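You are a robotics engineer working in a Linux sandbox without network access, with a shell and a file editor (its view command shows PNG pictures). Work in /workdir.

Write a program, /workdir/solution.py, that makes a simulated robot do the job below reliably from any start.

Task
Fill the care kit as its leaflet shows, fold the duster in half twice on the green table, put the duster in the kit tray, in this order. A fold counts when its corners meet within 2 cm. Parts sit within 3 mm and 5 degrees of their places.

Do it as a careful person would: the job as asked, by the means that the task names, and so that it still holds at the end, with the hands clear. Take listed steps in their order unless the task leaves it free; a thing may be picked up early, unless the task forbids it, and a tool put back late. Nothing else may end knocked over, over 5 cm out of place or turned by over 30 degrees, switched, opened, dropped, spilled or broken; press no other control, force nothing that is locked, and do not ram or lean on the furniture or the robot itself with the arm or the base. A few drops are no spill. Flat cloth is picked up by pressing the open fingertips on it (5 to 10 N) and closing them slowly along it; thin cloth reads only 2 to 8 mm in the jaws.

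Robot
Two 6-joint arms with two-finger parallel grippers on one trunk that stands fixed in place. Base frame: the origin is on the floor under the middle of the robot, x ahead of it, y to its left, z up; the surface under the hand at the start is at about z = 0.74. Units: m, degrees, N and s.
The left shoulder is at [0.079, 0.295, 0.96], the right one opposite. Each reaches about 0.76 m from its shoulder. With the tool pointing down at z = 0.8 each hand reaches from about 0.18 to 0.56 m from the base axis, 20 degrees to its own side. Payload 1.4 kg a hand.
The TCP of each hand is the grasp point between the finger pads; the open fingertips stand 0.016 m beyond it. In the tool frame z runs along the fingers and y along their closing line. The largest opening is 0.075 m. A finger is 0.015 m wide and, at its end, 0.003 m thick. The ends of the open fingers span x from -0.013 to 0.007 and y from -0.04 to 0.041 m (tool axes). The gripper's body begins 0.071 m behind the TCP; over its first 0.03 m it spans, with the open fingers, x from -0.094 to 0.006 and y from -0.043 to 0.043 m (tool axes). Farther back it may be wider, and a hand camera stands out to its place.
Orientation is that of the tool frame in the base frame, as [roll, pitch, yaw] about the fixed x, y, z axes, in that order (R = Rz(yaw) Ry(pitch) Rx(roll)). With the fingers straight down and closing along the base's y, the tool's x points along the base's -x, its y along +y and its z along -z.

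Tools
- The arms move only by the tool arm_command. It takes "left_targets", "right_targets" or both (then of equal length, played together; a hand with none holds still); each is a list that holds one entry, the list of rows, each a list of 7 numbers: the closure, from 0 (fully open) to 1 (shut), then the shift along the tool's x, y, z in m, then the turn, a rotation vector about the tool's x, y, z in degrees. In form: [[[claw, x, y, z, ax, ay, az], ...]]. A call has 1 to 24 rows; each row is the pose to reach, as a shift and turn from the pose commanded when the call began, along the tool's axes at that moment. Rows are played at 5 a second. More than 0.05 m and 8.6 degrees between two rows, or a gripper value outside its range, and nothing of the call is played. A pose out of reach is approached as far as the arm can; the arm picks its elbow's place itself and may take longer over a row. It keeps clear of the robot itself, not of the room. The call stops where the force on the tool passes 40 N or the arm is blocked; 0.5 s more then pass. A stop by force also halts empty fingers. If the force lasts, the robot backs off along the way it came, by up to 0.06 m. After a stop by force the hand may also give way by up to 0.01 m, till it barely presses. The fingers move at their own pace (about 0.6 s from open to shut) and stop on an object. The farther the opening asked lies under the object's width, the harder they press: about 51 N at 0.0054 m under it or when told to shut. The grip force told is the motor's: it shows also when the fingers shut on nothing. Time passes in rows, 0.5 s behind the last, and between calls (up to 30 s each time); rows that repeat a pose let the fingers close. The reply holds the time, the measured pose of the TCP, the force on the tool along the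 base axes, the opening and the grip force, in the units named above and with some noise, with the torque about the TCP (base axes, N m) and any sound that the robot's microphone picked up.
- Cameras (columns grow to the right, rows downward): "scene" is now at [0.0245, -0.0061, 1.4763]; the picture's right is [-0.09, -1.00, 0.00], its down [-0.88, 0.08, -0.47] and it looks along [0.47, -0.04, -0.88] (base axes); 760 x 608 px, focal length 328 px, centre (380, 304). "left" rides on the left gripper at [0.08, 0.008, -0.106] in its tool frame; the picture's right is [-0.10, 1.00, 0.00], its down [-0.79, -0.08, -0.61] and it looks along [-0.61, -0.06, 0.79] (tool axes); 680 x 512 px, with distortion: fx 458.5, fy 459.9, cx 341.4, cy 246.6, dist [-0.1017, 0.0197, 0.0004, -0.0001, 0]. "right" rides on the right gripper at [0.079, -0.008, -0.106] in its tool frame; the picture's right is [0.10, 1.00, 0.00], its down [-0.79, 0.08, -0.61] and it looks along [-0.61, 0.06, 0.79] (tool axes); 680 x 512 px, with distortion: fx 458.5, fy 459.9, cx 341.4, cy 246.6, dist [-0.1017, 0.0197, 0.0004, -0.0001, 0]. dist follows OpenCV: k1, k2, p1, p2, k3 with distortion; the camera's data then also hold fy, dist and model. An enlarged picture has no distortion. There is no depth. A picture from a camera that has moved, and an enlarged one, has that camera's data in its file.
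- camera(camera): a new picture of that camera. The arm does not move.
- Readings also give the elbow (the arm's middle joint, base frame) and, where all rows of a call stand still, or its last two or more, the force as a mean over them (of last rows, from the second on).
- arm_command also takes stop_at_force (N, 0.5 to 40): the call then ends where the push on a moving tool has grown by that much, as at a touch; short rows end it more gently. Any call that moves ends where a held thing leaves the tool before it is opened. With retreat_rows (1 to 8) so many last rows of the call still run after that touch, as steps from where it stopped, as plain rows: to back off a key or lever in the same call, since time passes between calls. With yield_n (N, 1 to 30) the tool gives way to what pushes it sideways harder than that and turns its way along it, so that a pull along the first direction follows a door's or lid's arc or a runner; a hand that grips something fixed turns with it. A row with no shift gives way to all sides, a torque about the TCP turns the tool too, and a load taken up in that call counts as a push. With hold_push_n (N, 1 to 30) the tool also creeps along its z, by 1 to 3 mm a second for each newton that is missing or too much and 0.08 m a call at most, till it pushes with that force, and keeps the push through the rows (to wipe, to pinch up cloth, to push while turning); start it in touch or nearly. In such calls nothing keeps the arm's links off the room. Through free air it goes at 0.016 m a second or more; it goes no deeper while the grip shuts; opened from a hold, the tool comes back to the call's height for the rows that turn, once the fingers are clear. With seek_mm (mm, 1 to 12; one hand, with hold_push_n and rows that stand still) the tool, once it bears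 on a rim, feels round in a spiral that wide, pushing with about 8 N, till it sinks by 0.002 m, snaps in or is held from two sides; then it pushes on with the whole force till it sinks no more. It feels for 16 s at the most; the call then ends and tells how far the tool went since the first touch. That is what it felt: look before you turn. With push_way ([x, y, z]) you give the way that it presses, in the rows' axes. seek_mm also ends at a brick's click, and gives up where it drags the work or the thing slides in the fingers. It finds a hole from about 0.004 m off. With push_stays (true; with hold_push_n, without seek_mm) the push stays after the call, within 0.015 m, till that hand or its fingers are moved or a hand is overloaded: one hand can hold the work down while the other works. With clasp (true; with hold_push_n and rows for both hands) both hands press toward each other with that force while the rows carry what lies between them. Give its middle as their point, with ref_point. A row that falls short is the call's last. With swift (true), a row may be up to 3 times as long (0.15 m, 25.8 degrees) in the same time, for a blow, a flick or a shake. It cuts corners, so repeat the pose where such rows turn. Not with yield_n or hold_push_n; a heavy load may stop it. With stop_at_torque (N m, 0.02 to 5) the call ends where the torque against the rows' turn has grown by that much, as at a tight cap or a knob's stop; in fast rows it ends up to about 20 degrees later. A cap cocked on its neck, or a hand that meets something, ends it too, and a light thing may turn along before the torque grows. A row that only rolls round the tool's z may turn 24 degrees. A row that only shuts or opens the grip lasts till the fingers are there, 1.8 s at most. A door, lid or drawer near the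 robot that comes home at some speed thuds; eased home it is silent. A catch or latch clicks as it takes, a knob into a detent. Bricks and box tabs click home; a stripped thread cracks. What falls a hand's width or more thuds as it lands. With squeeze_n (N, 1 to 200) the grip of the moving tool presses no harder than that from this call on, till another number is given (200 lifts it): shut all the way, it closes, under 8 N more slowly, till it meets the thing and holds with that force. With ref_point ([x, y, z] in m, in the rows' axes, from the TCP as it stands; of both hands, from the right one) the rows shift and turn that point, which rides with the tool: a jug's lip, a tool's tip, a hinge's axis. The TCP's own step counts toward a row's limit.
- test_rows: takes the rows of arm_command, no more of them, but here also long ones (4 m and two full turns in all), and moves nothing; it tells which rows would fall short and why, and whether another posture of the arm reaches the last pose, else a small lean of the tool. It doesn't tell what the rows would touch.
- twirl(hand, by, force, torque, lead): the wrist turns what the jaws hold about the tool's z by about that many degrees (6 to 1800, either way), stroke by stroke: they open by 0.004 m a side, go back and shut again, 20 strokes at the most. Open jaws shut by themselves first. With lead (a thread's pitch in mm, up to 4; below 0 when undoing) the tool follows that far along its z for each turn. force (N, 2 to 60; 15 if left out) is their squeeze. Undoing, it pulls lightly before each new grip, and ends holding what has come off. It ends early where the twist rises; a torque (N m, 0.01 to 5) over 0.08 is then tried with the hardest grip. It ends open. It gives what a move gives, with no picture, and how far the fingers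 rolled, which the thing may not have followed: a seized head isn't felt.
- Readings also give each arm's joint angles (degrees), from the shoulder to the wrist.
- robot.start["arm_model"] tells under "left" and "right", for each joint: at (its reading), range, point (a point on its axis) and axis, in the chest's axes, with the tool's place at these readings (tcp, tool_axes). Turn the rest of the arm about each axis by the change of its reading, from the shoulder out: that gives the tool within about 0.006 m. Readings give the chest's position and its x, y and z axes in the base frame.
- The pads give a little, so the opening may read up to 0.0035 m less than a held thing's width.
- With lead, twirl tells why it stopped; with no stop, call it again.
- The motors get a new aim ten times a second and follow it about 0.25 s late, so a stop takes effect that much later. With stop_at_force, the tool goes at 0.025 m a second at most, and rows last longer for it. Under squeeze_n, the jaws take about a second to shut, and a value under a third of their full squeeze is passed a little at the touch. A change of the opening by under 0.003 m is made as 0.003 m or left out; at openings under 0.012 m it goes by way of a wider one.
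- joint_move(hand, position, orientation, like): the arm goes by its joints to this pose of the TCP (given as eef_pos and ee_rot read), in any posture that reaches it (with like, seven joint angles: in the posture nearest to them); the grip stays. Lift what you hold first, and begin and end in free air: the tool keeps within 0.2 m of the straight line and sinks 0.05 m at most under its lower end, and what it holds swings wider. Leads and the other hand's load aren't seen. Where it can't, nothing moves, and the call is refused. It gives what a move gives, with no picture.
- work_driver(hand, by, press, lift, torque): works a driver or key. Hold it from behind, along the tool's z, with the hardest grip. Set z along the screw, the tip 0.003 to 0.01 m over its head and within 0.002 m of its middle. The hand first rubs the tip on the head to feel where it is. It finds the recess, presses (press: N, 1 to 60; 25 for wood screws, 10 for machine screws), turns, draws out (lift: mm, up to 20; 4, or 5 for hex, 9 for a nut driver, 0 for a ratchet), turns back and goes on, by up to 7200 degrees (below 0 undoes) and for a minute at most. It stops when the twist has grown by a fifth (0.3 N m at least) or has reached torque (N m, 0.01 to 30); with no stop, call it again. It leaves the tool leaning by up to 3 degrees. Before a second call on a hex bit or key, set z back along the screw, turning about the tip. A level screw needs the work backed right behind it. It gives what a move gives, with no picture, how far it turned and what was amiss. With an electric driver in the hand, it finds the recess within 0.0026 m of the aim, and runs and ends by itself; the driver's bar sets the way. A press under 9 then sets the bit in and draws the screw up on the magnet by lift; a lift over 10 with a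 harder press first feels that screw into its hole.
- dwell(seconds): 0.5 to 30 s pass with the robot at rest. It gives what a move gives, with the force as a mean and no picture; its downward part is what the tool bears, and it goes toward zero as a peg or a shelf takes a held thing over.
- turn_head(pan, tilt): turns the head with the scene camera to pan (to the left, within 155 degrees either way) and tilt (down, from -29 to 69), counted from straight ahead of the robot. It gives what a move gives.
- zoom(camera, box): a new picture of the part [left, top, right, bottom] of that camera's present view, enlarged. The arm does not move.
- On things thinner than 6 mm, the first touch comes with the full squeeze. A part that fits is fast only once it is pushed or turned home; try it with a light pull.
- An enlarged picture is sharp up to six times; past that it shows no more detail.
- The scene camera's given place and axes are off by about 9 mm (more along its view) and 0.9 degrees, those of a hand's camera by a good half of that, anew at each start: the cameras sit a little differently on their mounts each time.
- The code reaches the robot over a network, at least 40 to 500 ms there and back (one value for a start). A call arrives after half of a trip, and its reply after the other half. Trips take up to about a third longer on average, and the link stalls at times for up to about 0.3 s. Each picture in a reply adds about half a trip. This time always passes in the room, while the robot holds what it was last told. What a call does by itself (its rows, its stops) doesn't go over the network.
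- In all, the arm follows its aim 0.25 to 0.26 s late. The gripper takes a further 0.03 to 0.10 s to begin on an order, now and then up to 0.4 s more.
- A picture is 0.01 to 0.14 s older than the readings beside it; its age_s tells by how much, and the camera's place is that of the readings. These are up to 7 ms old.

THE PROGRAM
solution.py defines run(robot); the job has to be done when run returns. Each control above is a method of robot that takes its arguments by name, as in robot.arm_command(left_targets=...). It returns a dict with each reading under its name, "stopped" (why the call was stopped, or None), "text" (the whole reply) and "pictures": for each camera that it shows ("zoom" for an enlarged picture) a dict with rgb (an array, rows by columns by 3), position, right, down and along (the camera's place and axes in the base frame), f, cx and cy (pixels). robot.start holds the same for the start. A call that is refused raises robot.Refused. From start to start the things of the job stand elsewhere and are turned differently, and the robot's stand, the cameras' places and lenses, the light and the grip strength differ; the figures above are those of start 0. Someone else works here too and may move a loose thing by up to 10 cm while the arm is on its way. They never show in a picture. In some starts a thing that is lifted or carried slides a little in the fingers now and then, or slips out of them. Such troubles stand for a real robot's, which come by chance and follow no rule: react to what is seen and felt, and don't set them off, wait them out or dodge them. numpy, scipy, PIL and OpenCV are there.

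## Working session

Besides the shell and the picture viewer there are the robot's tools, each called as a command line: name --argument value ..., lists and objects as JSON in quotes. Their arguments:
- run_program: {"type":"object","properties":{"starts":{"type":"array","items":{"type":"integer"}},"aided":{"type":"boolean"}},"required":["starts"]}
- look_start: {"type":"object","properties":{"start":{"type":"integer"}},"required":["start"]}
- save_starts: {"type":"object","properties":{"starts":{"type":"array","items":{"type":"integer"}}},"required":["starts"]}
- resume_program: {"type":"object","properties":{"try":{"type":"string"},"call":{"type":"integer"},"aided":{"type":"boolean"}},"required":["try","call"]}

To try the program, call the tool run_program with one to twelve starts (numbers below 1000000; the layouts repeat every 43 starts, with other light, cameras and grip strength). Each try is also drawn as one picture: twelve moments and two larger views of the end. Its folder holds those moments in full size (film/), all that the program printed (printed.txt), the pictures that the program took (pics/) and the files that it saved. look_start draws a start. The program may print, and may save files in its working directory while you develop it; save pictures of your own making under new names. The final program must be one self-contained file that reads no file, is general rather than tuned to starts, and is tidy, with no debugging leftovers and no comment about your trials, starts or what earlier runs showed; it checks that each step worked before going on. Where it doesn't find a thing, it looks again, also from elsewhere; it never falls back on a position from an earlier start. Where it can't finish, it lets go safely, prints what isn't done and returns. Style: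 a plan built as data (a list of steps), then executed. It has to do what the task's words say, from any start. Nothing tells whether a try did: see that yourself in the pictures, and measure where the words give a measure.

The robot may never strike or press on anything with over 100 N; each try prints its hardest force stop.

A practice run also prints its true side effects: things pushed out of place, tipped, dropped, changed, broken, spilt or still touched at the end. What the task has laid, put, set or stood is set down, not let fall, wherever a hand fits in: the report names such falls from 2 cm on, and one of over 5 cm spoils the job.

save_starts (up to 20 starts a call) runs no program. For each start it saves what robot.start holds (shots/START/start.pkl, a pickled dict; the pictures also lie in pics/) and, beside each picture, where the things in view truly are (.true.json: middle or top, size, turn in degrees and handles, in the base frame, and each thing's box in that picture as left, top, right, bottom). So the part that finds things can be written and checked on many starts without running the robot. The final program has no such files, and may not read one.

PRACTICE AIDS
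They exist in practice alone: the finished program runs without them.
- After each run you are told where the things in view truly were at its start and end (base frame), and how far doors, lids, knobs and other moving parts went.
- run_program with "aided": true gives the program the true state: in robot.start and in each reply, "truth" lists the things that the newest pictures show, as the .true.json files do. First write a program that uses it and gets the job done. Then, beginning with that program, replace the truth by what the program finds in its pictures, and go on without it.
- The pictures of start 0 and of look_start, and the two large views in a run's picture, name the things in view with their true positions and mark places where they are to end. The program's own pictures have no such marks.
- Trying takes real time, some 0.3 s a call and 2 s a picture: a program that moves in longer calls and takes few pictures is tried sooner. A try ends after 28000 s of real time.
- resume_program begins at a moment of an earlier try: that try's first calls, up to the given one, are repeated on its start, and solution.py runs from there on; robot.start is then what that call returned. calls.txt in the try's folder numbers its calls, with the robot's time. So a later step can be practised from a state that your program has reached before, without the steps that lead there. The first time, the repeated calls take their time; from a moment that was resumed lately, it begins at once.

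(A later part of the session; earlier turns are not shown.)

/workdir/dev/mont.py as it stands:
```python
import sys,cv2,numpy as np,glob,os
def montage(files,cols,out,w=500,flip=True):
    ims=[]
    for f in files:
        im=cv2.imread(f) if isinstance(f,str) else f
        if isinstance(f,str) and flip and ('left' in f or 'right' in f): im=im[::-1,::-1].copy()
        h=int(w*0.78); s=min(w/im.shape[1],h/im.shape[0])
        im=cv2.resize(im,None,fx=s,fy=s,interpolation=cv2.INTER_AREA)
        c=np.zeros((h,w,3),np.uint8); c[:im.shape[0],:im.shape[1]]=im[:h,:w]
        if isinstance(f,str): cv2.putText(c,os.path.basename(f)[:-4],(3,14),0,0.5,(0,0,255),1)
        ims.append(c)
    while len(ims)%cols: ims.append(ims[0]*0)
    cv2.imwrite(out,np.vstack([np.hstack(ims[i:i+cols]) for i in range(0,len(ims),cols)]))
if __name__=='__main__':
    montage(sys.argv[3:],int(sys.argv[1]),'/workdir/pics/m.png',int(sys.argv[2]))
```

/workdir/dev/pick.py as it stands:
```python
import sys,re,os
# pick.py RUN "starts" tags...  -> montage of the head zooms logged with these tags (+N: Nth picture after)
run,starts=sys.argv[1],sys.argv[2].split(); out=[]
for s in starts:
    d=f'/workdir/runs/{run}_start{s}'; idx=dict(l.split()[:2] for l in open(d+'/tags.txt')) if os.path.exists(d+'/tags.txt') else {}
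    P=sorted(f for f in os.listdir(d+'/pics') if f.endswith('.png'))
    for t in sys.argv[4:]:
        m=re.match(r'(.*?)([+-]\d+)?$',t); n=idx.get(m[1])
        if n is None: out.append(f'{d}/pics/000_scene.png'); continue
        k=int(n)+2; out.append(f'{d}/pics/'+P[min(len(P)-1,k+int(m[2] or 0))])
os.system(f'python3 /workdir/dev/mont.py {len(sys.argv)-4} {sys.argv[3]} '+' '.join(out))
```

```bash
cd /workdir; cat src/j_fold.py
```

```text
# ---------------------------------------------------------------- folding and stowing the duster

MIDDLE_PINCH = Pinch(0.045, 8, ease_at=0.017)
END_PINCH = Pinch(0.046, 10, outside=0.006, rise=0.0014, level_to=0.046, advance=0.3)
STACK_PINCH = Pinch(0.058, 10, outside=0.006, rise=0.0035)
END_LEAN, LAYING_TILT = 28, -25
HEM, HEM_HEIGHT, CARRYING_HEIGHT = 0.029, 0.028, 0.06
OPEN, STRIP, SQUARE = (1, 1), (1, 0.5), (0.5, 0.5)
COMPARTMENT, COMPARTMENT_SIZE = np.array([-0.041, 0.0, TRAY_FLOOR]), np.array([0.222, 0.224])


def expect(cell, shape):
    if not has_shape(cell, *shape):
        raise Trouble("the duster does not lie as this step needs it")


def is_folded(cell, shape):
    cell.survey_duster()
    return has_shape(cell, *shape)


def take_middle(cell, poses):
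    """Pinches up one ridge between both hands."""
    hover(cell, poses, MIDDLE_PINCH.opening)
    for force in (8, 9, 10):
        pinch(cell, poses, MIDDLE_PINCH._replace(force=force))
        poses = {arm: pose for arm, pose in poses.items() if not holds_cloth(arm)}
        if not poses:
            return
        follow(cell, [{arm: arm.pose.shifted(UP * 0.02) for arm in poses}], 0.01)
        cell.grip(list(poses), MIDDLE_PINCH.opening)
    raise Trouble("the fingers did not catch the duster")


def fold_across(cell):
    """Lifts the duster by its middle line until both halves hang, and lays them down toward the robot."""
    def hands(at, tilt, line=LEFT):
        return facing(cell, at, line, half, 16, tilt)

    expect(cell, OPEN)
    corners, middle, across, along = lie_of_duster(cell)
    middle, half = middle - along * 0.001, norm(corners[0] + corners[3] - corners[1] - corners[2]) / 4 - 0.023
    end = np.array([np.clip(0.35, cell.table[0] - 0.258, cell.table[0] - 0.178), max(0.0, cell.table[1] + 0.045), TABLE_Z + 0.008])
    top = at_height(end + AHEAD * 0.21, TABLE_Z + 0.175)
    take_middle(cell, {arm: level_hand(cell, arm, middle + across * half * arm.side, bearing(-across * arm.side), 16, 35)
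                       for arm in cell.arms})
    half = norm(cell.left.pose.outward(TIP) - cell.right.pose.outward(TIP)) / 2 + 0.001
    follow(cell, [{arm: arm.pose.shifted(UP * 0.03) for arm in cell.arms},
                  hands(at_height(middle * 0.7 + top * 0.3, top[2]), 0, across), hands(top, 12)], 0.02)
    check_hold(cell.arms)
    follow(cell, [hands((top + end) / 2 + (0.01, 0, -0.008), 18), hands(end + (0.02, 0, 0.006), 30), hands(end, 30)], 0.012)
    let_go(cell, cell.arms, 0.022, [(0.012, AHEAD * -0.003), (0.05, AHEAD * -0.006)])
    withdraw(cell, cell.arms)


def strip_lie(cell):
    """The strip's middle and the bearing of its length, and the place that it is folded at."""
    corners, middle, across, along = lie_of_duster(cell)
    turn = bearing(along if norm(corners[3] - corners[0]) > norm(corners[1] - corners[0]) else -across)
    return middle, turn, np.array([max(0.398, cell.table[0] - 0.105), max(0.0, cell.table[1] + 0.025), TABLE_Z])


def runs_ahead(cell):
    cell.survey_duster()
    middle, turn, goal = strip_lie(cell)
    print('   strip', ints(middle - goal), round(turn)) #D
    return abs(turn) < 12 and norm(middle - goal) < 0.04


def turn_strip(cell):
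    """Turns the folded strip with two fingertips until it runs away from the robot, its open side to the left."""
    def hand(arm, share):
        tip = middle + (goal - middle) * (min(1.0, 1.5 * share), np.clip(2 * share - 1, 0, 1), 0.0)
        tip = tip - arm.side * toward(turn * (1 - share) - 15) * (0.1 + 0.002 * share)
        straight = arm.heading_to(tip)
        heading = 0.45 * straight - 0.55 * 90 * arm.side
        poses = [hand_at(tip, np.interp(lean, (34, 48), (heading, straight)), lean) for lean in range(22, 45)]
        return next((pose for pose in poses if arm.reaches(pose, 0.015)), hand_at(tip, straight, 44))

    expect(cell, STRIP)
    middle, turn, goal = strip_lie(cell)
    shares = np.linspace(0, 1, 5 + int(max(abs(turn) / 5, norm(goal - middle) / 0.008)))
    slide(cell, [{arm: hand(arm, share) for arm in cell.arms} for share in shares], 0.0)


def take_near_end(cell, corners, along, across):
    """Pinches both layers at both near corners of the strip. Returns how far the open corner stands out beside the left hand."""
    def poses_for(arms):
        return {arm: edge_pose(cell, arm, edges[arm], along, bearing(-across * arm.side), END_LEAN, grip) for arm in arms}

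    def caught(arm):
        left_behind = glance(cell, arm)(grid(edges[arm], along, (0.003, 0.016), across, (-0.008, 0.008))) > 0.5
        print('   left behind', arm.name, round(left_behind.mean(), 2), ints(arm.pose.outward(TIP) - edges[arm])); tag(cell, f'{arm.name}lift{len(V.setdefault("n", []))}') #D
        return holds_cloth(arm) and left_behind.mean() < 0.2

    corner, grip = corners[0], END_PINCH
    grip = grip._replace(**V.get('end', {})) #D
    edges = {cell.left: rim_point(cell, corner - across * 0.014, along), cell.right: rim_point(cell, corners[1] + across * 0.009, along)}
    hover(cell, poses_for(cell.arms), grip.opening)
    empty = cell.arms
    for _ in range(3):
        for arm in empty:
            cover = glance(cell, arm)
            tag(cell, f'{arm.name}hover{len(V.setdefault("n", []))}') #D
            if arm is cell.left:
                corner = corner_seen(cover, corner, -along, across, 0.03)
            edge = edge_seen(cover, corner - across * 0.014 if arm is cell.left else edges[arm], along)
            print('   edge', arm.name, edge is not None and ints(edge - edges[arm]), 'corner', ints(corner - corners[0])) #D
            edges[arm] = edges[arm] if edge is None else edge
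        pinch(cell, poses_for(empty), grip, along, across * 0.005)
        D = cloth(cell, 'pinched', corner + along * .16, .25); print('  pinched far', ints((D[2] - D[1])[:2]), 'moved', ints((D[1] - corners[3])[:2])) #D
        low = {arm: arm.pose.shifted(UP * 0.004) for arm in cell.arms}
        ahead = max(0.024 - (pose.outward(TIP) - edges[arm]) @ along for arm, pose in low.items())
        follow(cell, [{arm: pose.shifted(UP * 0.022 + along * max(ahead, 0.004)) for arm, pose in low.items()}], 0.008)
        empty = [arm for arm in cell.arms if not caught(arm)]
        D = cloth(cell, 'lifted', corner, .1); print('  held', rel(D[NEAR], cell.left.pose.outward(TIP), along, across), 'far', ints((D[2] - D[1])[:2])); V['n'].append(1) #D
        if not empty:
            return (corner - cell.left.pose.outward(TIP)) @ across
        follow(cell, [low], 0.008)
        grip = grip._replace(rise=grip.rise + 0.0005)
        let_go(cell, empty, grip.opening, [(0.0, UP * 0.025)])
    raise Trouble("the fingers did not catch both layers of the duster")


def far_end(cell, near, along, across):
    """The strip's far open corner and the way along its far edge to the left, as the left hand's camera sees them."""
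    cover = glance(cell, cell.left)
    corner = corner_seen(cover, near, along, across, 0.06)
    points = [edge_seen(cover, corner - across * way, -along) for way in np.arange(0.01, 0.125, 0.005)]
    points = np.array([point - corner for point in points if point is not None])
    print('   far edge points', len(points)); tag(cell, 'far') #D
    if len(points) < 8:
        return corner, across
    skew, offset = stats.theilslopes(points @ along, points @ across)[:2]
    return corner + along * offset, unit(across + along * np.clip(skew, -0.1, 0.1))


def fold_lengthwise(cell):
    """Lays the strip's near end over on its far end.

    The pinch leaves the hem standing up. So the hands take it anew by its faces, bend it back, and lay it down again.
    """
    def hands(ahead, height, tilt):
        return facing(cell, end + along * ahead + UP * height, across, half, END_LEAN, tilt)

    expect(cell, STRIP)
    corners, _, _, along = lie_of_duster(cell)
    across = np.cross(UP, along)
    beside = take_near_end(cell, corners, along, across)
    left, right = (at_height(arm.pose.outward(TIP), TABLE_Z) for arm in cell.arms)
    start, half = (left + right) / 2, (left - right) @ across / 2
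    end = start + along * (max(0.378, cell.table[0] - 0.143, min(cell.table[0] - 0.121, 0.43)) - start[0]) / along[0]
    back = (start - end) @ along
    follow(cell, [hands((back - 0.125) / 2, 0.095, 10), hands(-0.125, 0.17, 12)], 0.015)
    follow(cell, [hands(-0.1, 0.135, 5), hands(-0.07, 0.075, LAYING_TILT * 0.7), hands(-0.04, 0.03, LAYING_TILT),
                  hands(-0.015, 0.016, LAYING_TILT), hands(0.0, 0.012, LAYING_TILT)], 0.012)

    cell.grip(cell.arms, 0.026, 4, limp=True)
    cell.left.opening = cell.right.opening = 0.044
    follow(cell, [hands(0.011, 0.014, LAYING_TILT / 2), hands(0.018, 0.014, 0)], 0.005)
    cell.settle(hands(0.018, 0.008, 0), 0.001, 2)
    cell.grip(cell.arms, 0.0, 8, limp=True)
    cell.grip(cell.arms, 0.0, limp=True)
    check_hold(cell.arms)
    corner, far_edge = far_end(cell, end + along * 0.06 + across * (half + 0.015), along, across)
    D = cloth(cell, 'regrip', end, .13); print('  regrip', mm([a.width for a in cell.arms]), 'held', rel(D[NEAR], cell.left.pose.outward(TIP), along, across), 'beside', mm(beside), 'far', rel(D[FAR], end + across * half, along, across)) #D
    end = at_height(corner - along * 0.06 - across * (half + beside), TABLE_Z)
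    follow(cell, [hands(0.008, 0.03, 0), hands(-0.028, 0.035, LAYING_TILT * 0.4), hands(-0.047, 0.022, LAYING_TILT),
                  hands(-0.047, 0.01, LAYING_TILT)], 0.008)
    follow(cell, [hands(-0.047, 0.04, LAYING_TILT / 2), hands(-0.005, 0.042, 0)], 0.012)

    with suppress(Trouble):
        corner, far_edge = far_end(cell, corner, along, across)
    D = cloth(cell, 'look', end, .13); print('  look', rel(D[FAR], end + across * half, along, across), 'seen', rel(corner[None], end + across * half, along, across), 'skew', round(bearing(far_edge) - bearing(across), 1)) #D
    across, along = far_edge, np.cross(far_edge, UP)
    end = at_height(corner - along * HEM - across * (half + beside - 0.01), TABLE_Z)
    end = end + across * (V.get('pre', .01) - .01) #D
    laid = hands(0.0, HEM_HEIGHT, LAYING_TILT)
    follow(cell, [hands(-0.025, HEM_HEIGHT + 0.014, LAYING_TILT / 2), hands(-0.01, HEM_HEIGHT + 0.006, LAYING_TILT), laid], 0.01)
    cell.settle(laid, 0.0015, 2)
    D = cloth(cell, 'relaid', end, .13); glance(cell, cell.left); tag(cell, 'relaidh'); print('  relaid', rel(D, at_height(cell.left.pose.outward(TIP), TABLE_Z), along, across), 'tip', ints(cell.left.pose.outward(TIP) - end - across * half), 'tilt', round(np.degrees(np.arcsin(cell.left.pose.axes[2, 1])))) #D
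    let_go(cell, cell.arms, 0.036, [(0.0, UP * 0.03 + along * 0.006)])
    withdraw(cell, cell.arms)


def take_square(cell, arm):
    """Pinches all four layers at the folded duster's closed right side. Returns the hand's axes and the way along that side."""
    corners, _, across, _ = lie_of_duster(cell)
    middle = corners.mean(0) #D
    along = np.cross(across, UP)
    edge = rim_point(cell, corners[1] + along * 0.1, across)
    edge = rim_point(cell, corners[1] + along * V.get('off', .1), across) #D
    grip = STACK_PINCH
    grip = grip._replace(**V.get('stack', {})) #D
    pose = edge_pose(cell, arm, edge, across, bearing(along), 4, grip)
    hover(cell, {arm: pose}, grip.opening)
    pinch(cell, {arm: pose}, grip, across)
    state(cell, 'nipped', middle, .13); cell.picture('right', (150, 100, 530, 386)); tag(cell, 'side') #D
    follow(cell, [{arm: arm.drawn_in(arm.pose.shifted(UP * 0.03))}], 0.008)
    left_behind = glance(cell, arm)(grid(edge, across, (0.004, 0.016), along, (0.0, 0.02))) > 0.5
    tag(cell, 'nip'); print('   nip', round(left_behind.mean(), 2), mm(arm.width), round(arm.squeeze)) #D
    check_hold([arm])
    if arm.width < 0.0023 and left_behind.mean() > 0.6:
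        raise Trouble("the fingers did not catch all layers of the duster")
    return pose.axes, along


def draw_into_tray(cell, arm):
    """Takes the folded duster by its closed right side and draws it low over the tray's wall."""
    def hand(at, height, left):
        return {arm: arm.drawn_in(placing(TIP, at + UP * height + tray.axes[:, 1] * left, turn @ axes))}

    expect(cell, SQUARE)
    tray, (axes, along) = level_pose(cell.tray), take_square(cell, arm)
    turn = about_z(bearing(tray.axes[:, 0]) - bearing(along))
    CARRYING_HEIGHT = V.get('H', .06) #D
    start, goal = at_height(arm.pose.outward(TIP), TABLE_Z), tray.outward(COMPARTMENT + (0.015, -0.064, 0.0))
    follow(cell, [hand(start, CARRYING_HEIGHT * 0.8, -0.01), hand(start, CARRYING_HEIGHT, -0.03),
                  hand(goal, CARRYING_HEIGHT - 0.005, CARRYING_HEIGHT)], 0.008)
    state(cell, 'across', tray.outward(COMPARTMENT + LEFT * .07), .17) #D
    follow(cell, [hand(goal, height, 0.007 + 0.8 * height) for height in (0.035, 0.016, 0.008)], 0.008)
    let_go(cell, [arm], 0.04, [(0.012, np.zeros(3)), (0.05, np.zeros(3))])
    withdraw(cell, [arm])


def stow(cell):
    """Brings the folded duster into the tray, or slides it to the middle if it lies there over a wall."""
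    arm, goal = cell.right, level_pose(cell.tray).outward(COMPARTMENT)
    middle = at_height(lie_of_duster(cell)[1], TRAY_FLOOR)
    if norm(goal - middle) > 0.09:
        return draw_into_tray(cell, arm)
    pose = level_hand(cell, arm, middle + UP * 0.004, 0, 4)
    slide(cell, [{arm: pose.shifted((goal - middle) * share)} for share in np.linspace(0, 1, 10)], 0.05)


def is_stowed(cell):
    cell.survey_tray()
    folded = is_folded(cell, SQUARE)
    outline = (level_pose(cell.tray).inward(cell.rim[0]) - COMPARTMENT)[:, :2]
    print('   in tray', ints(outline.min(0)), ints(outline.max(0))) #D
    return folded and (np.abs(outline - (0.006, -0.006)) < COMPARTMENT_SIZE / 2 + 0.002).all()


def open_margin(cell):
    """At the duster's open corner: a point of its left side, the way inward, and how far in the top sheet begins."""
    corners = duster_corners(cell.rim)
    along = unit(flat(corners[3] - corners[0]))
    inward = np.cross(along, UP)
    near, far = (rim_point(cell, corners[3] - along * back, inward) for back in (0.045, 0.012))
    edge = at_height(0.75 * far + 0.25 * near, corners[3][2])
    return edge, inward, darkest_line(cell.from_head(edge, 0.17), edge, unit(near - far), inward)


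def corners_meet(cell):
    cell.survey_duster()
    margin = open_margin(cell)[2]
    print('   margin', mm(margin)) #D
    return margin < V.get('ok', .016) #D
    return margin < 0.016


def even_out(cell):
    """Pins the lower layers with one finger where they stand out, and draws the top sheet up to it with the other."""
    arm, (edge, inward, margin) = cell.right, open_margin(cell)
    stroke, beyond = min(margin - 0.004, 0.02), 0.013
    opening = stroke + beyond
    tip = at_height(edge + inward * (margin + beyond - opening / 2), TRAY_FLOOR + 0.002)
    pose = level_hand(cell, arm, tip, bearing(inward) + 90, 4).turned_about(tip, turned(np.cross(inward, UP) * 0.003 / opening))
    pose = level_hand(cell, arm, tip, bearing(inward) + 90, 4).turned_about(tip, turned(np.cross(inward, UP) * V.get('rise', .003) / opening)) #D
    hover(cell, {arm: pose}, opening)
    touch(cell, {arm: pose})
    bear_down(cell, [arm], 6)
    k = len(V.setdefault('e', [])); V['e'].append(1); cell.picture('right', (150, 100, 530, 386)); tag(cell, f'pinned{k}') #D
    drawn = np.r_[np.linspace(0, stroke, max(2, int(stroke / 0.0032) + 1))[1:], stroke]
    cell.play({arm: [(arm.reading.shifted(-inward * way * 0.6), opening - way) for way in drawn]}, limp=True)
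    cell.picture('right', (150, 100, 530, 386)); tag(cell, f'drawn{k}'); state(cell, f'drawnS{k}', edge + inward * .08, .17); print('   tip', ints(arm.pose.outward(TIP) - tip), mm(arm.width), round(arm.force[2])) #D
    follow(cell, [{arm: arm.pose.shifted(UP * 0.035)}], 0.008)
    withdraw(cell, [arm])
    state(cell, f'even{k}', edge + inward * .08, .17) #D
```

```bash
cd /workdir; cat src/i_cloth.py; cat src/k_plan.py
```

```text
# ---------------------------------------------------------------- handling cloth

TIP = np.array([0.005, 0.0, 0.016])
AHEAD, LEFT = np.eye(3)[:2]

# A pinch: the opening and the push that it begins with, and the opening at which the push is eased. At an edge also:
# how far outside it one finger stands, how much higher the other, down to which opening that step is kept,
# and by what share of the closing the hand moves in.
Pinch = namedtuple("Pinch", "opening force ease_at outside rise level_to advance", defaults=[0.0, 0.0, 0.0, 0.03, 0.0])


def toward(degrees):
    return about_z(degrees)[:, 0]


def hand_at(tip, heading, lean, tilt=0.0):
    """The pose with the fingertips at a place. Tilt swings the tips to the left of the heading."""
    return placing(TIP, tip, turned(toward(heading) * np.radians(tilt)) @ attitude(heading, lean))


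def roomiest(cell, arm, poses):
    """Of poses in order of preference, the first that leaves room for the hand and its arm, else the best."""
    best = -np.inf, None
    for pose in poses:
        room = min(room_for(arm, pose), clearance(cell, pose.outward(HAND)))
        best = max(best, (room, pose), key=lambda option: option[0])
        if room > 0.006:
            break
    if best[0] < 0.006: print('   tight', mm(best[0])) #D
    if best[0] < -0.012:
        raise Trouble(f"the duster lies where the {arm.name} hand has no room")
    return best[1]


def level_hand(cell, arm, tip, heading, lean, turns=0):
    """A pose with a level closing line, as near to this heading and lean as there is room for."""
    options = sorted((more + 1.3 * abs(turn), more, turn) for more in range(0, 39 - lean, 3) for turn in range(-turns, turns + 1, 5))
    return roomiest(cell, arm, (hand_at(tip, heading + turn, lean + more) for _, more, turn in options))


def facing(cell, middle, across, half, lean, tilt):
    """Both hands facing each other, their tips swung ahead by as near to the tilt as each has room for."""
    swings = sorted(range(-45, 46, 3), key=lambda swing: abs(swing - tilt))
    return {arm: roomiest(cell, arm, (hand_at(middle + across * half * arm.side, bearing(-across * arm.side), lean, swing * arm.side)
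                                      for swing in swings)) for arm in cell.arms}


def follow(cell, way, step):
    if not cell.move({arm: [poses[arm] for poses in way] for arm in way[0]}, step, limp=True):
        raise Trouble(f"a hand was stopped: {cell.stopped}")


def press(cell, rows, force):
    down = np.mean([arm.reading.axes.T @ -UP for arm in rows], 0)
    if not cell.play(rows, limp=True, hold_push_n=force, push_way=down.tolist()):
        raise Trouble(f"a hand was stopped: {cell.stopped}")


def edge_pose(cell, arm, edge, inward, heading, lean, grip):
    """The pose to pinch all layers at a point of an edge: one finger stands on the table outside it, the other on the cloth."""
    tip = at_height(edge + inward * (grip.opening / 2 - grip.outside), TABLE_Z + grip.rise / 2)
    return level_hand(cell, arm, tip, heading, lean).turned_about(tip, turned(np.cross(inward, UP) * grip.rise / grip.opening))


def hover(cell, poses, opening):
    """Brings the fingertips from anywhere to a little above their poses, and sees that the duster is still there."""
    cell.grip(list(poses), opening)
    for arm, pose in poses.items():
        cell.travel(arm, arm.drawn_in(pose.shifted(-pose.axes[:, 2] * 0.06)))
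    follow(cell, [{arm: pose.shifted(UP * 0.028) for arm, pose in poses.items()}], 0.012)
    points, tangents = cell.rim
    view = cell.from_head(points.mean(0), 0.27)
    bare = sample(greenness(view), view.project(points + np.cross(UP, tangents) * 0.008)[None]).mean()
    print('   bare', round(float(bare), 3)) #D
    if bare > 0.12:
        raise Trouble("the duster is no longer where it was")


def touch(cell, poses):
    low = {arm: pose.shifted(UP * 0.005) for arm, pose in poses.items()}
    follow(cell, [{arm: pose.shifted(UP * 0.015) for arm, pose in low.items()}, low], 0.012)
    cell.settle(low)


def bear_down(cell, arms, force):
    """Lowers the hands by small steps until each of them presses with a force."""
    for count in range(24):
        missing = {arm: force - arm.force[2] for arm in arms if abs(force - arm.force[2]) > 1.5}
        if not missing:
            print('   bore', count, [a.force.round().tolist() for a in arms]) #D
            return
        cell.play({arm: [(arm.reading.shifted(-UP * 0.00017 * newtons), arm.opening)] for arm, newtons in missing.items()})
    raise Trouble("the fingertips did not come to press on the duster")


def pinch(cell, poses, grip, inward=np.zeros(3), outward=np.zeros(3)):
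    """Presses the open fingertips on the cloth and closes them slowly along it.

    At an edge the hands move in as they close, so the finger on the cloth drags little, and they keep the other on the table.
    """
    def row(arm, width):
        closed = grip.opening - width
        turn = turned(np.cross(inward, UP) * grip.rise * (1 / max(width, grip.level_to) - 1 / grip.opening))
        shift = inward * grip.advance * closed + outward * arm.side * min(1.0, 2 * closed / grip.opening)
        return arm.reading.turned_about(arm.reading.outward(TIP), turn).shifted(shift + UP * 0.003 * (width < grip.ease_at)), width

    touch(cell, poses)
    bear_down(cell, poses, grip.force)
    openings = np.r_[np.linspace(grip.opening, 0, int(grip.opening / 0.0036) + 1)[1:], 0.0, 0.0]
    cell.play({arm: [row(arm, width) for width in openings] for arm in poses}, limp=True)
    print('   pinch', [(ints(a.pose.outward(TIP) - p.outward(TIP)), mm(a.width), round(a.squeeze), round(a.force[2])) for a, p in poses.items()]) #D


def holds_cloth(arm):
    return 0.001 < arm.width < 0.014


def check_hold(arms):
    for arm in arms:
        if not holds_cloth(arm):
            raise Trouble(f"the duster is not in the {arm.name} hand")


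def let_go(cell, arms, opening, way):
    """Opens a little, and takes the fingers off the cloth along the given shifts."""
    cell.grip(arms, opening, int(opening / 0.005), limp=True)
    follow(cell, [{arm: arm.drawn_in(arm.pose.shifted(shift - arm.pose.axes[:, 2] * back)) for arm in arms} for back, shift in way], 0.008)


def withdraw(cell, arms):
    """Takes empty hands up, apart and aside."""
    apart = unit(flat(cell.left.pose.at - cell.right.pose.at)) * 0.03 + LEFT * 0.05
    follow(cell, [{arm: arm.drawn_in(arm.pose.shifted(UP * 0.03 + apart * arm.side * (len(arms) - 1))) for arm in arms}], 0.03)
    cell.park_both()


def slide(cell, way, opening):
    """Presses fingertips lightly on the cloth and takes them along a way, which all its layers follow."""
    hover(cell, way[0], opening)
    touch(cell, way[0])
    press(cell, {arm: [(arm.reading, opening)] * 7 for arm in way[0]}, 3)
    sunk_by = {arm: UP * (arm.pose.outward(TIP) - pose.outward(TIP)) for arm, pose in way[0].items()}
    press(cell, cell.rows_through({arm: [poses[arm].shifted(shift) for poses in way[1:] + way[-1:] * 2]
                                   for arm, shift in sunk_by.items()}, 0.03, 7.8), 3)
    follow(cell, [{arm: arm.pose.shifted(UP * 0.04) for arm in sunk_by}], 0.01)
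    withdraw(cell, list(sunk_by))


def lie_of_duster(cell):
    """The duster as last seen: its corners, its middle, the way across it to the left and the way along it."""
    corners = duster_corners(cell.rim)
    across = unit(flat(corners[0] + corners[3] - corners[1] - corners[2]))
    along = unit(flat(corners[2] + corners[3] - corners[0] - corners[1]))
    return corners, at_height(corners.mean(0), TABLE_Z), across, along


def has_shape(cell, length, width):
    """Whether the duster was last seen to fill a rectangle of these shares of its side."""
    outline = (cell.rim[0][:, :2] * 1000).astype(np.float32)
    sides = np.sort(cv2.minAreaRect(outline)[1])[::-1]
    excess = sides / 1000 - np.array([length, width]) * DUSTER_SIDE
    print('   shape', length, width, ints(excess), round(cv2.contourArea(outline) / sides.prod(), 2)) #D
    return np.abs(excess).max() < 0.03 and cv2.contourArea(outline) > 0.84 * sides.prod()


def rim_point(cell, at, inward):
    """Where a line through a point enters the duster's outline."""
    points = cell.rim[0] - at
    return at_height(at + inward * (points[np.abs(points @ np.cross(UP, inward)) < 0.01] @ inward).min(), TABLE_Z)


def glance(cell, arm):
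    """Looks with a hand's camera. Returns a function that tells of spots on the table: 1 duster, 0 bare, NaN hidden."""
    def cover(spots):
        pixels = view.project(spots)
        return np.where(view.shows(pixels), sample(image, pixels)[..., 0], np.nan)

    view = cell.from_hand(arm)
    view = view.placed(*arm.camera(view, arm.bias))
    warm = np.maximum(np.clip((view.tones[..., 1] - view.tones[..., 2] - 0.15) / 0.1, 0, 1), view.smooth[..., 0] > 250)
    image = np.where(arm.free_of_hand(view) > 0.5, warm, np.nan).astype(np.float32)
    return cover


def grid(at, first, first_range, second, second_range, pitch=0.001):
    a, b = (np.arange(*span, pitch) for span in (first_range, second_range))
    return at_height(at, DUSTER_Z) + a[:, None, None] * first + b[:, None] * second


def edge_seen(cover, near, inward, reach=0.025):
    """Where a line through a point is seen to enter the duster, or None."""
    spots = grid(near, inward, (-reach, reach), np.cross(UP, inward), (-0.002, 0.0021), 0.0005)
    shown = cover(spots).mean(1)
    steps = np.flatnonzero((shown[:-1] < 0.5) & (shown[1:] >= 0.5))
    return spots[steps[0]:steps[0] + 2].mean((0, 1)) if len(steps) else None


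def corner_seen(cover, near, first, second, reach):
    """The duster's corner that points between two directions."""
    spots = grid(near, first, (-reach, reach), second, (-reach, reach))
    spots = spots[largest_patch(cover(spots) > 0.5)]
    if len(spots) > 100:
        corner = spots[(spots @ (first + second)).argmax()]
        if cover(grid(corner, first, (0.003, 0.006), second, (0.003, 0.006))).mean() < 0.2:
            return corner
    raise Trouble("the duster's corner was not seen")


# ---------------------------------------------------------------- the plan

# done looks whether the aim is reached; act works toward it from what done has seen, at most so many times.
Step = namedtuple("Step", "aim act done tries")


def plan(cell):
    return [
        Step("find the green table", cell.survey_table, lambda: cell.table is not None, 2),
        *(Step(f"calibrate the {arm.name} arm", partial(cell.calibrate, arm), partial(getattr, arm, "calibrated"), 3) for arm in cell.arms),
        *(Step(f"seat the {part.name}", partial(seat, cell, part), partial(is_seated, cell, part), 7) for part in PARTS),
        Step("fold the duster in half", partial(fold_across, cell), partial(is_folded, cell, STRIP), 3),
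        Step("turn the duster for its second fold", partial(turn_strip, cell), partial(runs_ahead, cell), 3),
        Step("fold the duster in half again", partial(fold_lengthwise, cell), partial(is_folded, cell, SQUARE), 3),
        Step("put the duster in the kit tray", partial(stow, cell), partial(is_stowed, cell), 4),
        Step("even out the duster's corners", partial(even_out, cell), partial(corners_meet, cell), 2),
        Step("end with the hands clear and every part in its hole", cell.park_both, partial(kit_is_full, cell), 1),
    ]


def empty_hands(cell):
    """Sets down what the hands still hold, and raises them."""
    with_cloth = [arm for arm in cell.arms if arm not in cell.loads and arm.opening == 0 and holds_cloth(arm)]
    if with_cloth:
        lowest = min(arm.pose.outward(TIP)[2] for arm in with_cloth)
        floor = WALL_TOP if clearance(cell, at_height(cell.right.pose.at, TABLE_Z)[None]) < 0.02 else TABLE_Z
        cell.move({arm: [arm.pose.shifted(UP * min(0.0, floor + 0.006 - lowest))] for arm in with_cloth}, 0.012, limp=True)
        cell.grip(with_cloth, 0.03, 5, limp=True)
    for arm in cell.arms:
        load = cell.loads.get(arm)
        if load and holds(arm, load.part):
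            set_on_duster(cell, arm, load)
        cell.loads.pop(arm, None)
        if arm.pose.at[2] < TRAVEL_Z - 0.01:
            cell.grip([arm], min(WIDEST, arm.width + 0.008), squeeze_n=200, limp=True)
            cell.move({arm: [arm.pose.shifted(UP * 0.025), arm.drawn_in(arm.pose.raised_to(TRAVEL_Z))]}, 0.015, limp=True)


def carry_out(cell, step):
    """Works at a step until its aim is seen to be reached. Returns whether it is."""
    for tries_left in range(step.tries, -1, -1):
        try:
            empty_hands(cell)
            if step.done():
                return True
            if tries_left:
                step.act()
        except (Trouble, ValueError) as trouble:
            print(f"Trouble on the way to {step.aim}: {trouble}.")
            if not isinstance(trouble, Trouble): print(traceback.format_exc()[-500:]) #D
    return False


def run(robot):
    cell = Cell(robot)
    steps = plan(cell)
    while steps and carry_out(cell, steps[0]):
        print(f"Done: {steps.pop(0).aim}.")
    for step in steps:
        print(f"Not done: {step.aim}.")
    with suppress(Trouble):
        empty_hands(cell)
        cell.park_both()
```

```bash
cd /workdir; python3 dev/pick.py 127 "0 10 14 22 28 9" 300 side nip TRAY; for s in 14 9 0 28; do echo == $s; grep -nE "pinch |bore|bare|tight|nipped|nip |shape" runs/127_start$s/log.txt | tail -14; done; ls /tmp/m1.txt; ps aux | grep mock | head
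```

```text
== 14
35:   shape 0.5 0.5 [9,4] 0.9
37:   shape 0.5 0.5 [9,4] 0.9
38:   bare 0.0
39:   bore 11 [[2.0, 2.0, 9.0]]
40:   pinch [('[2,0,-3]', 1.9, 56, 4)]
41:  nipped top 35 S 37.8 [[-14,35,-3],[-7,35,-3],[-10,21,-1]]
42:   nip 0.45 1.9 56
44:   shape 0.5 0.5 [159,-9] 0.65
46:   bare 0.0
47:   shape 0.5 0.5 [142,-3] 0.65
49:   bare 0.0
50:   shape 0.5 0.5 [140,-10] 0.67
52:   bare 0.016
53:   shape 0.5 0.5 [141,-15] 0.69
== 9
41:  nipped top 34 S 41.6 [[-19,37,-2],[-16,37,-2],[-13,16,-1]]
42:   nip 0.84 1.9 58
44:   shape 0.5 0.5 [9,-4] 0.89
46:   shape 0.5 0.5 [9,-4] 0.89
47:   bare 0.0
48:   bore 12 [[-1.0, 1.0, 9.0]]
49:   pinch [('[5,4,-3]', 2.1, 58, 7)]
50:  nipped top 39 S 74.2 [[-35,66,0],[-31,65,0],[-20,33,2]]
51:   nip 0.69 2.1 58
53:   shape 0.5 0.5 [14,7] 0.82
55:   shape 0.5 0.5 [14,7] 0.82
57:   shape 0.5 0.5 [14,7] 0.82
59:   shape 0.5 0.5 [14,7] 0.82
61:   shape 0.5 0.5 [15,7] 0.82
== 0
18:   bare 0.001
21:   bore 7 [[-3.0, 2.0, 9.0], [-1.0, -1.0, 9.0]]
22:   pinch [('[14,1,0]', 4.5, 7, 5), ('[14,0,-1]', 4.0, 12, 7)]
32:   shape 0.5 0.5 [3,1] 0.92
35:   shape 0.5 0.5 [3,1] 0.92
37:   shape 0.5 0.5 [3,1] 0.92
38:   bare 0.0
39:   bore 11 [[4.0, 1.0, 11.0]]
40:   pinch [('[-1,0,-3]', 2.7, 51, 6)]
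41:  nipped top 33 S 15.4 [[0,14,-3],[3,15,-2],[3,10,0]]
42:   nip 0.25 2.7 52
44:   shape 0.5 0.5 [8,-4] 0.91
50:   bare 0.0
51:   bore 10 [[-1.0, 0.0, 5.0]]
== 28
22:   pinch [('[14,0,1]', 3.2, 42, 4), ('[16,-1,-1]', 3.7, 23, 6)]
32:   shape 0.5 0.5 [1,-2] 0.93
35:   shape 0.5 0.5 [1,-2] 0.93
37:   shape 0.5 0.5 [1,-2] 0.93
38:   bare 0.0
39:   bore 11 [[3.0, 1.0, 10.0]]
40:   pinch [('[-2,-1,-3]', 3.2, 61, 8)]
41:  nipped top 28 S 18.1 [[-6,17,-2],[-4,15,-2],[-3,9,0]]
42:   nip 0.03 3.2 60
44:   shape 0.5 0.5 [22,-2] 0.88
50:   bare 0.0
51:   bore 12 [[-2.0, 0.0, 5.0]]
56:   bare 0.0
57:   bore 7 [[4.0, 1.0, 5.0]]
/tmp/m1.txt
agent    31042  0.0  0.0   4320  2668 ?        S    15:23   0:00 grep mock
```

View /workdir/pics/m.png

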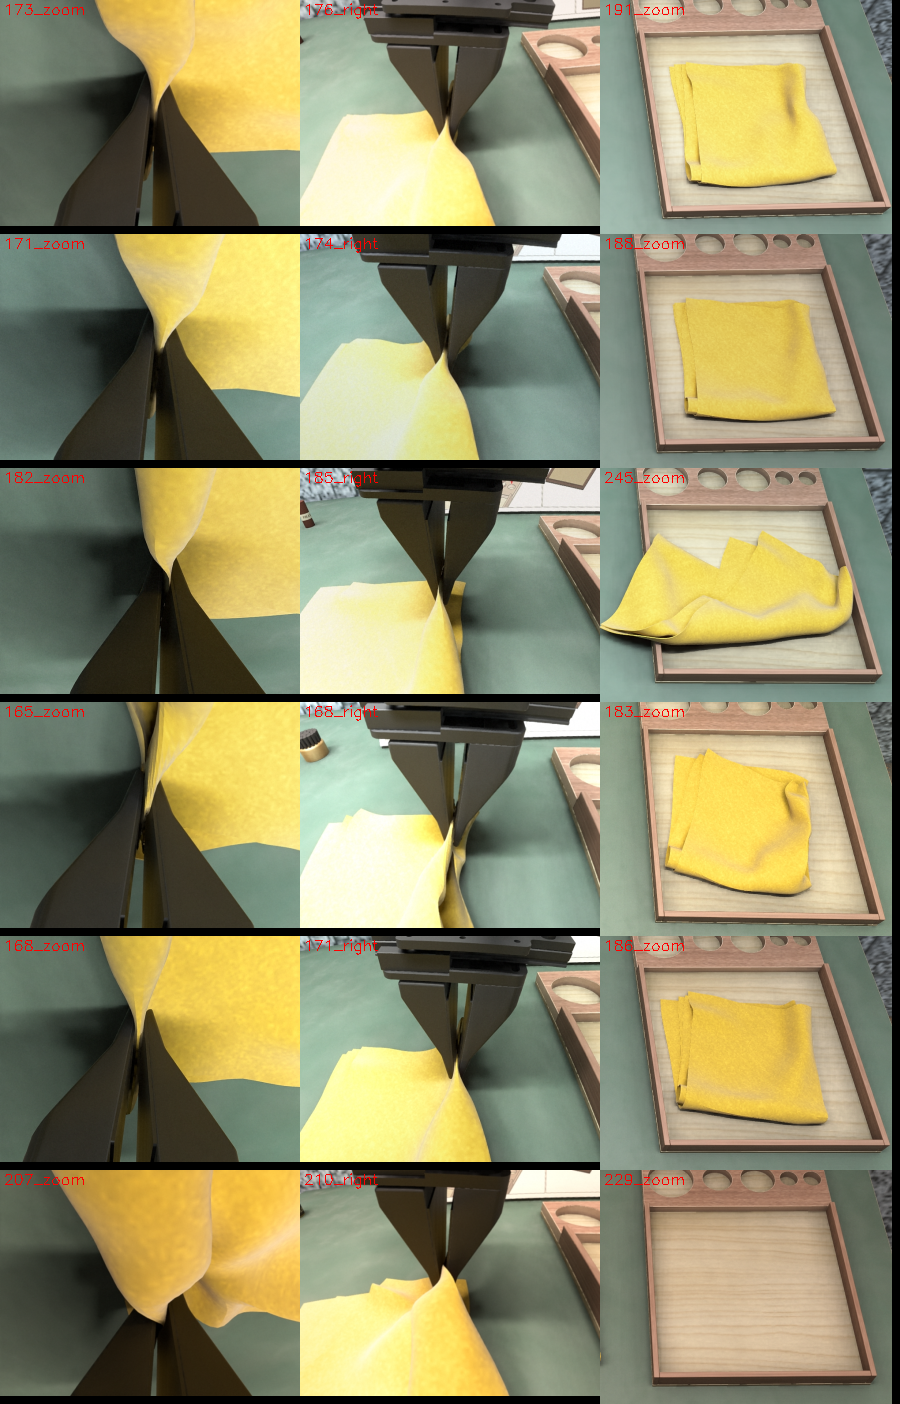

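```bash
cd /workdir; cat dev/cs.py; for r in 118 119 120 121 122 123 124 126 127; do for f in runs/${r}_start*/log.txt; do echo "$(basename $(dirname $f)) $(grep -h '^V ' $f | tr -d "'" | cut -c1-110)"; grep -hE "FOLD2 top|nipped top|TRAY top|   nip " $f | sed 's/ top [0-9]*//' | tr '\n' ' ' | cut -c1-230; echo; done; done 2>/dev/null
```

```text
import sys,re,glob,json,numpy as np
for run in sys.argv[1:]:
  for f in sorted(glob.glob(f'runs/{run}_*/log.txt')):
    t=open(f).read()
    if 'nipped' not in t: continue
    def g(tag):
        m=re.findall(tag+r' top (\d+) S ([\d.]+) (\[\[.*\]\])',t); return (np.array(json.loads(m[-1][2]))[:,:2],m[-1][1],m[-1][0]) if m else None
    F,N,A,T=g('FOLD2'),g('nipped'),g('across'),g('TRAY')
    p=re.findall(r"pinch \[\('(\[[^\]]*\])', ([\d.]+), (\d+), (-?\d+)\)\]\n  nipped",t); n=re.findall(r'nip ([\d.]+) ([\d.]+)',t)
    v=re.findall(r'^V (.*)',t,re.M)
    s=lambda a: str(a.tolist()).replace(' ','')
    print(f.split('/')[1],v[-1] if v else '',p and p[-1][1:],n and n[-1],'F',F and F[1],'pinch',F and s(N[0]-F[0]),'carry',T and s(T[0]-N[0]),'T',T and T[1:])
118_start0 V {off: 0.125}
  FOLD2 S 13.6 [[7,-11,-3],[10,-9,-2],[5,-7,1]]   nipped S 9.9 [[5,-6,-4],[8,-5,-3],[2,-5,-1]]    nip 0.0 2.7 51   TRAY S 21.7 [[4,8,-3],[8,-5,-3],[0,-13,1]] 

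118_start10 V {off: 0.11}
  FOLD2 S 11.0 [[6,-7,-3],[9,-6,-2],[5,-5,-2]]   nipped S 7.5 [[-2,3,-4],[3,4,-3],[2,-3,-2]]    nip 0.0 3.0 16   TRAY S 18.1 [[0,9,-3],[8,-3,-3],[2,-9,-2]] 

118_start14 V {off: 0.11}
  FOLD2 S 14.9 [[0,4,-7],[5,3,-7],[7,-9,-5]]   nipped S 19.8 [[-6,13,-6],[-1,12,-6],[2,-5,-4]]    nip 0.08 2.9 44   TRAY S 29.4 [[-1,15,-4],[3,12,-4],[3,-14,-1]] 

118_start22 V {off: 0.125}
  FOLD2 S 8.6 [[1,-7,-4],[4,-7,-3],[3,-5,-2]]   nipped S 25.0 [[-13,21,-4],[-10,20,-3],[-11,20,-2]]    nip 0.0 3.6 56   TRAY S 5.9 [[-5,1,-3],[-2,0,-2],[-3,-2,-1]] 

118_start28 V {off: 0.11}
  FOLD2 S 17.8 [[9,-10,-8],[13,-10,-7],[9,-6,-4]]   nipped S 11.4 [[5,-5,-6],[9,-5,-5],[4,-4,-2]]    nip 0.0 3.2 14   TRAY S 13.7 [[4,-9,-6],[9,-9,-5],[4,-11,-2]] 

118_start9 V {off: 0.125}
  FOLD2 S 8.8 [[4,-4,-3],[8,-3,-2],[6,-4,-1]]   nipped S 21.0 [[-13,16,-4],[-9,16,-3],[-10,13,-2]]    nip 0.08 2.7 58   TRAY S 8.5 [[-2,7,-3],[3,4,-3],[0,-1,-1]] 

119_start91 

120_start91 

121_start91 

122_start0 V {}
  FOLD2 S 12.4 [[4,-6,-5],[8,-8,-5],[6,-7,-3]]   nipped S 10.9 [[7,-2,-3],[10,-3,-3],[9,-4,-1]]    nip 0.0 4.7 11   TRAY S 19.6 [[-4,19,-3],[0,10,-3],[1,4,-1]] 

122_start10 V {}
  FOLD2 S 14.6 [[8,-10,-3],[12,-8,-2],[7,-4,-2]]   nipped S 12.7 [[8,-6,-2],[12,-4,-1],[7,1,-1]]    nip 0.0 2.2 58   TRAY S 6.9 [[-2,5,-4],[4,4,-4],[1,3,-2]] 

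122_start14 V {}
  FOLD2 S 10.2 [[2,-5,-5],[8,-5,-4],[5,-7,-3]]   nipped S 15.1 [[-7,12,-6],[-2,12,-5],[-4,7,-4]]    nip 0.0 3.4 44   TRAY S 20.3 [[-11,16,-6],[-4,14,-6],[-5,4,-4]] 

122_start22 V {}
  FOLD2 S 9.4 [[3,-7,-3],[6,-7,-2],[5,-4,-2]]   nipped S 9.5 [[6,-3,-2],[9,-3,-1],[7,0,-1]]    nip 0.0 2.6 56   TRAY S 7.9 [[-2,7,-3],[2,3,-3],[1,1,-1]] 

122_start28 V {}
  FOLD2 S 42.6 [[19,-38,-3],[3,-15,-3],[14,-11,3]]   nipped S 34.1 [[18,-29,0],[3,-7,0],[14,-3,6]]    nip 0.0 2.9 60   TRAY S 35.2 [[12,-33,-2],[5,-15,-2],[17,-13,2]] 

122_start9 V {}
  FOLD2 S 6.7 [[1,-1,-3],[5,-1,-2],[3,-6,0]]   nipped S 6.2 [[0,4,-3],[4,4,-2],[3,-1,-1]]    nip 0.0 3.2 58   TRAY S 10.6 [[-4,9,-4],[1,7,-4],[-1,0,-2]] 

123_start0 V {off: 0.1, stack: {force: 16}}
  FOLD2 S 14.4 [[8,-11,-3],[11,-9,-2],[9,-7,-2]]   nipped S 8.3 [[-1,5,-3],[1,6,-2],[-1,8,-2]]    nip 0.0 2.5 51   TRAY S 9.5 [[0,9,-3],[3,7,-3],[0,4,-2]] 

123_start10 V {off: 0.1, stack: {force: 16}}
  FOLD2 S 15.0 [[8,-10,-2],[12,-9,-1],[8,-4,1]]   nipped S 11.7 [[-4,9,-3],[0,10,-2],[-4,11,-1]]    nip 0.08 3.0 18   TRAY S 27.5 [[-4,27,-3],[1,22,-3],[-2,9,-1]] 

123_start14 V {off: 0.1, stack: {force: 16}}
  FOLD2 S 9.5 [[2,-3,-4],[7,-5,-4],[1,-6,-2]]   nipped S 11.2 [[-4,10,-3],[2,9,-3],[-5,6,-1]]    nip 0.45 2.9 56   TRAY S 16.0 [[-4,15,-4],[1,13,-4],[-6,7,-3]] 

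123_start22 V {off: 0.1, stack: {force: 10}}
  FOLD2 S 11.6 [[4,-9,-3],[7,-9,-2],[5,-6,-1]]   nipped S 8.3 [[1,7,-3],[3,6,-3],[1,8,-2]]    nip 0.2 2.6 45   TRAY S 12.4 [[-5,11,-3],[-2,10,-3],[-5,8,-1]] 

123_start28 V {off: 0.1, stack: {force: 10}}
  FOLD2 S 11.8 [[3,-11,-3],[5,-10,-2],[4,-8,-1]]   nipped S 11.7 [[-6,8,-6],[-4,9,-5],[-6,8,-4]]    nip 0.0 3.2 28   TRAY S 7.5 [[-2,6,-4],[0,6,-3],[-3,2,-1]] 

123_start9 V {off: 0.1, stack: {force: 10}}
  FOLD2 S 12.4 [[4,-7,-3],[9,-8,-3],[6,-5,2]]   nipped S 11.0 [[-1,9,-3],[4,9,-3],[1,11,0]]    nip 0.87 2.9 16   TRAY S 14.9 [[-4,13,-6],[1,11,-6],[-4,9,-4]] 

124_start0 V {off: 0.1, stack: {advance: 0.3, rise: 0.004}}
  FOLD2 S 13.0 [[5,-10,-6],[8,-9,-5],[6,-6,-4]]   nipped S 7.5 [[-1,2,-6],[2,3,-5],[-2,6,-4]]    nip 0.0 2.2 51   TRAY S 9.8 [[0,9,-4],[4,5,-4],[0,1,-2]] 

124_start10 V {off: 0.1, stack: {advance: 0.3, rise: 0.004}}
  FOLD2 S 16.3 [[8,-13,-2],[11,-12,-1],[5,-5,0]]   nipped S 13.2 [[-2,5,-6],[1,7,-5],[-6,11,-4]]    nip 0.0 2.2 24   TRAY S 6.4 [[1,5,-3],[3,5,-2],[-3,3,-1]] 

124_start14 V {off: 0.1, stack: {advance: 0.3, rise: 0.004}}
  FOLD2 S 14.0 [[6,-6,-5],[11,-7,-5],[5,-6,-2]]   nipped S 13.2 [[-3,10,-8],[2,9,-8],[-2,6,-6]]    nip 0.0 2.9 40   TRAY S 17.3 [[-2,14,-10],[4,9,-10],[-1,3,-8]] 

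124_start22 V {off: 0.1, stack: {advance: 0.5, rise: 0.0045}}
  FOLD2 S 16.0 [[9,4,-12],[10,6,-11],[1,3,-3]]   nipped S 10.0 [[7,-2,-5],[9,-1,-4],[0,-3,0]]    nip 0.0 2.6 56   TRAY S 12.7 [[8,-4,-5],[10,-6,-5],[0,-1,0]] 

124_start28 V {off: 0.1, stack: {advance: 0.5, rise: 0.0045}}
  FOLD2 S 11.8 [[3,-9,-4],[7,-9,-3],[4,-7,1]]   nipped S 8.5 [[-6,1,-6],[-2,2,-5],[-5,4,-2]]    nip 0.0 2.0 60   TRAY S 9.0 [[-4,7,-4],[0,8,-3],[-3,4,-1]] 

124_start9 V {off: 0.1, stack: {advance: 0.5, rise: 0.0045}}
  FOLD2 S 10.0 [[2,-6,-4],[6,-7,-4],[4,-5,-2]]   nipped S 17.5 [[-10,13,-6],[-7,13,-6],[-8,13,-4]]    nip 0.0 2.7 22   TRAY S 24.8 [[-2,23,-9],[2,22,-9],[-1,18,-7]] 

126_start0 V {pre: 0.003, ok: 0.009, force: 4}
  FOLD2 S 10.8 [[6,-4,-2],[9,-4,-1],[9,-6,0]]   nipped S 13.3 [[-1,12,-3],[2,13,-2],[3,9,-2]]    nip 0.15 3.0 32   TRAY S 18.4 [[-2,17,-3],[3,7,-3],[1,-1,-1]] 

126_start10 V {pre: 0.003, ok: 0.009, force: 4}
  FOLD2 S 17.5 [[10,-9,-10],[12,-9,-9],[7,-8,-6]]   nipped S 9.1 [[3,7,-4],[5,7,-3],[0,8,-1]]    nip 0.05 3.0 25   TRAY S 10.6 [[0,8,-7],[5,4,-7],[-1,3,-3]] 

126_start14 V {pre: 0.003, ok: 0.009, force: 7}
  FOLD2 S 9.5 [[3,0,-4],[9,1,-3],[5,-7,-2]]   nipped S 34.7 [[-14,31,-7],[-9,31,-6],[-13,13,-5]]    nip 0.92 1.9 56   nipped S 39.8 [[-14,37,-4],[-9,36,-4],[-11,11,-2]]    nip 0.89 3.4 56   TRAY S 39.1 [[-6,38,-7],[0,33,-7],[-7,6,

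126_start22 V {pre: 0.003, ok: 0.009, force: 7}
  FOLD2 S 8.6 [[2,-4,-2],[5,-4,-1],[5,-7,0]]   nipped S 14.6 [[-6,13,-3],[-4,13,-2],[-3,10,-1]]    nip 0.17 3.0 56   TRAY S 14.2 [[-7,12,-3],[-4,9,-3],[-5,5,-1]] 

126_start28 V {pre: 0.003, ok: 0.009, force: 10}
  FOLD2 S 11.7 [[1,-2,-3],[4,-3,-2],[6,-10,-1]]   nipped S 15.4 [[-3,15,-2],[0,15,-1],[1,7,0]]    nip 0.02 2.9 60   TRAY S 19.5 [[-9,17,-3],[-5,13,-3],[-4,6,-1]] 

126_start9 V {pre: 0.003, ok: 0.009, force: 10}
  FOLD2 S 8.7 [[2,-2,-4],[6,-3,-4],[5,-7,-1]]   nipped S 18.3 [[-8,16,-4],[-4,14,-4],[-2,5,-1]]    nip 0.43 2.7 58   TRAY S 26.1 [[-7,25,-3],[-5,12,-2],[-4,2,-1]] 

127_start0 V {pre: 0.002, ok: 0.011, rise: 0.002}
  FOLD2 S 8.9 [[5,0,-3],[8,0,-2],[8,-4,0]]   nipped S 15.4 [[0,14,-3],[3,15,-2],[3,10,0]]    nip 0.25 2.7 52   TRAY S 22.0 [[-3,21,-6],[0,14,-6],[-1,6,-3]] 

127_start10 V {pre: 0.002, ok: 0.011, rise: 0.003}
  FOLD2 S 15.3 [[4,-3,-3],[5,-4,-3],[-2,-15,2]]   nipped S 19.7 [[-8,18,-1],[-7,17,-1],[-14,6,3]]    nip 0.49 2.6 58   TRAY S 18.6 [[-7,17,-3],[-6,15,-3],[-12,3,1]] 

127_start14 V {pre: 0.002, ok: 0.011, rise: 0.003}
  FOLD2 S 13.0 [[3,4,-4],[10,4,-3],[5,-8,-2]]   nipped S 37.8 [[-14,35,-3],[-7,35,-3],[-10,21,-1]]    nip 0.45 1.9 56   TRAY S 249.6 [[-139,207,11],[-135,206,10],[-9,41,0]] 

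127_start22 V {pre: 0.002, ok: 0.011, rise: 0.0045}
  FOLD2 S 26.9 [[-6,10,-13],[-4,10,-12],[-5,-14,-1]]   nipped S 35.2 [[-17,30,-7],[-15,30,-6],[-11,7,2]]    nip 0.22 2.6 25   TRAY S 41.0 [[-10,39,-7],[-7,40,-6],[-9,11,3]] 

127_start28 V {pre: 0.002, ok: 0.011, rise: 0.0045}
  FOLD2 S 9.4 [[1,-1,-2],[4,-2,-2],[5,-8,0]]   nipped S 18.1 [[-6,17,-2],[-4,15,-2],[-3,9,0]]    nip 0.03 3.2 60   TRAY S 37.4 [[-10,36,-2],[-6,13,-2],[-5,5,0]] 

127_start9 V {pre: 0.002, ok: 0.011, rise: 0.003}
  FOLD2 S 11.4 [[-2,3,-3],[1,1,-3],[3,-7,-1]]   nipped S 41.6 [[-19,37,-2],[-16,37,-2],[-13,16,-1]]    nip 0.84 1.9 58   nipped S 74.2 [[-35,66,0],[-31,65,0],[-20,33,2]]    nip 0.69 2.1 58   TRAY S 76.0 [[-45,61,0],[-42,61,0],[-32
```

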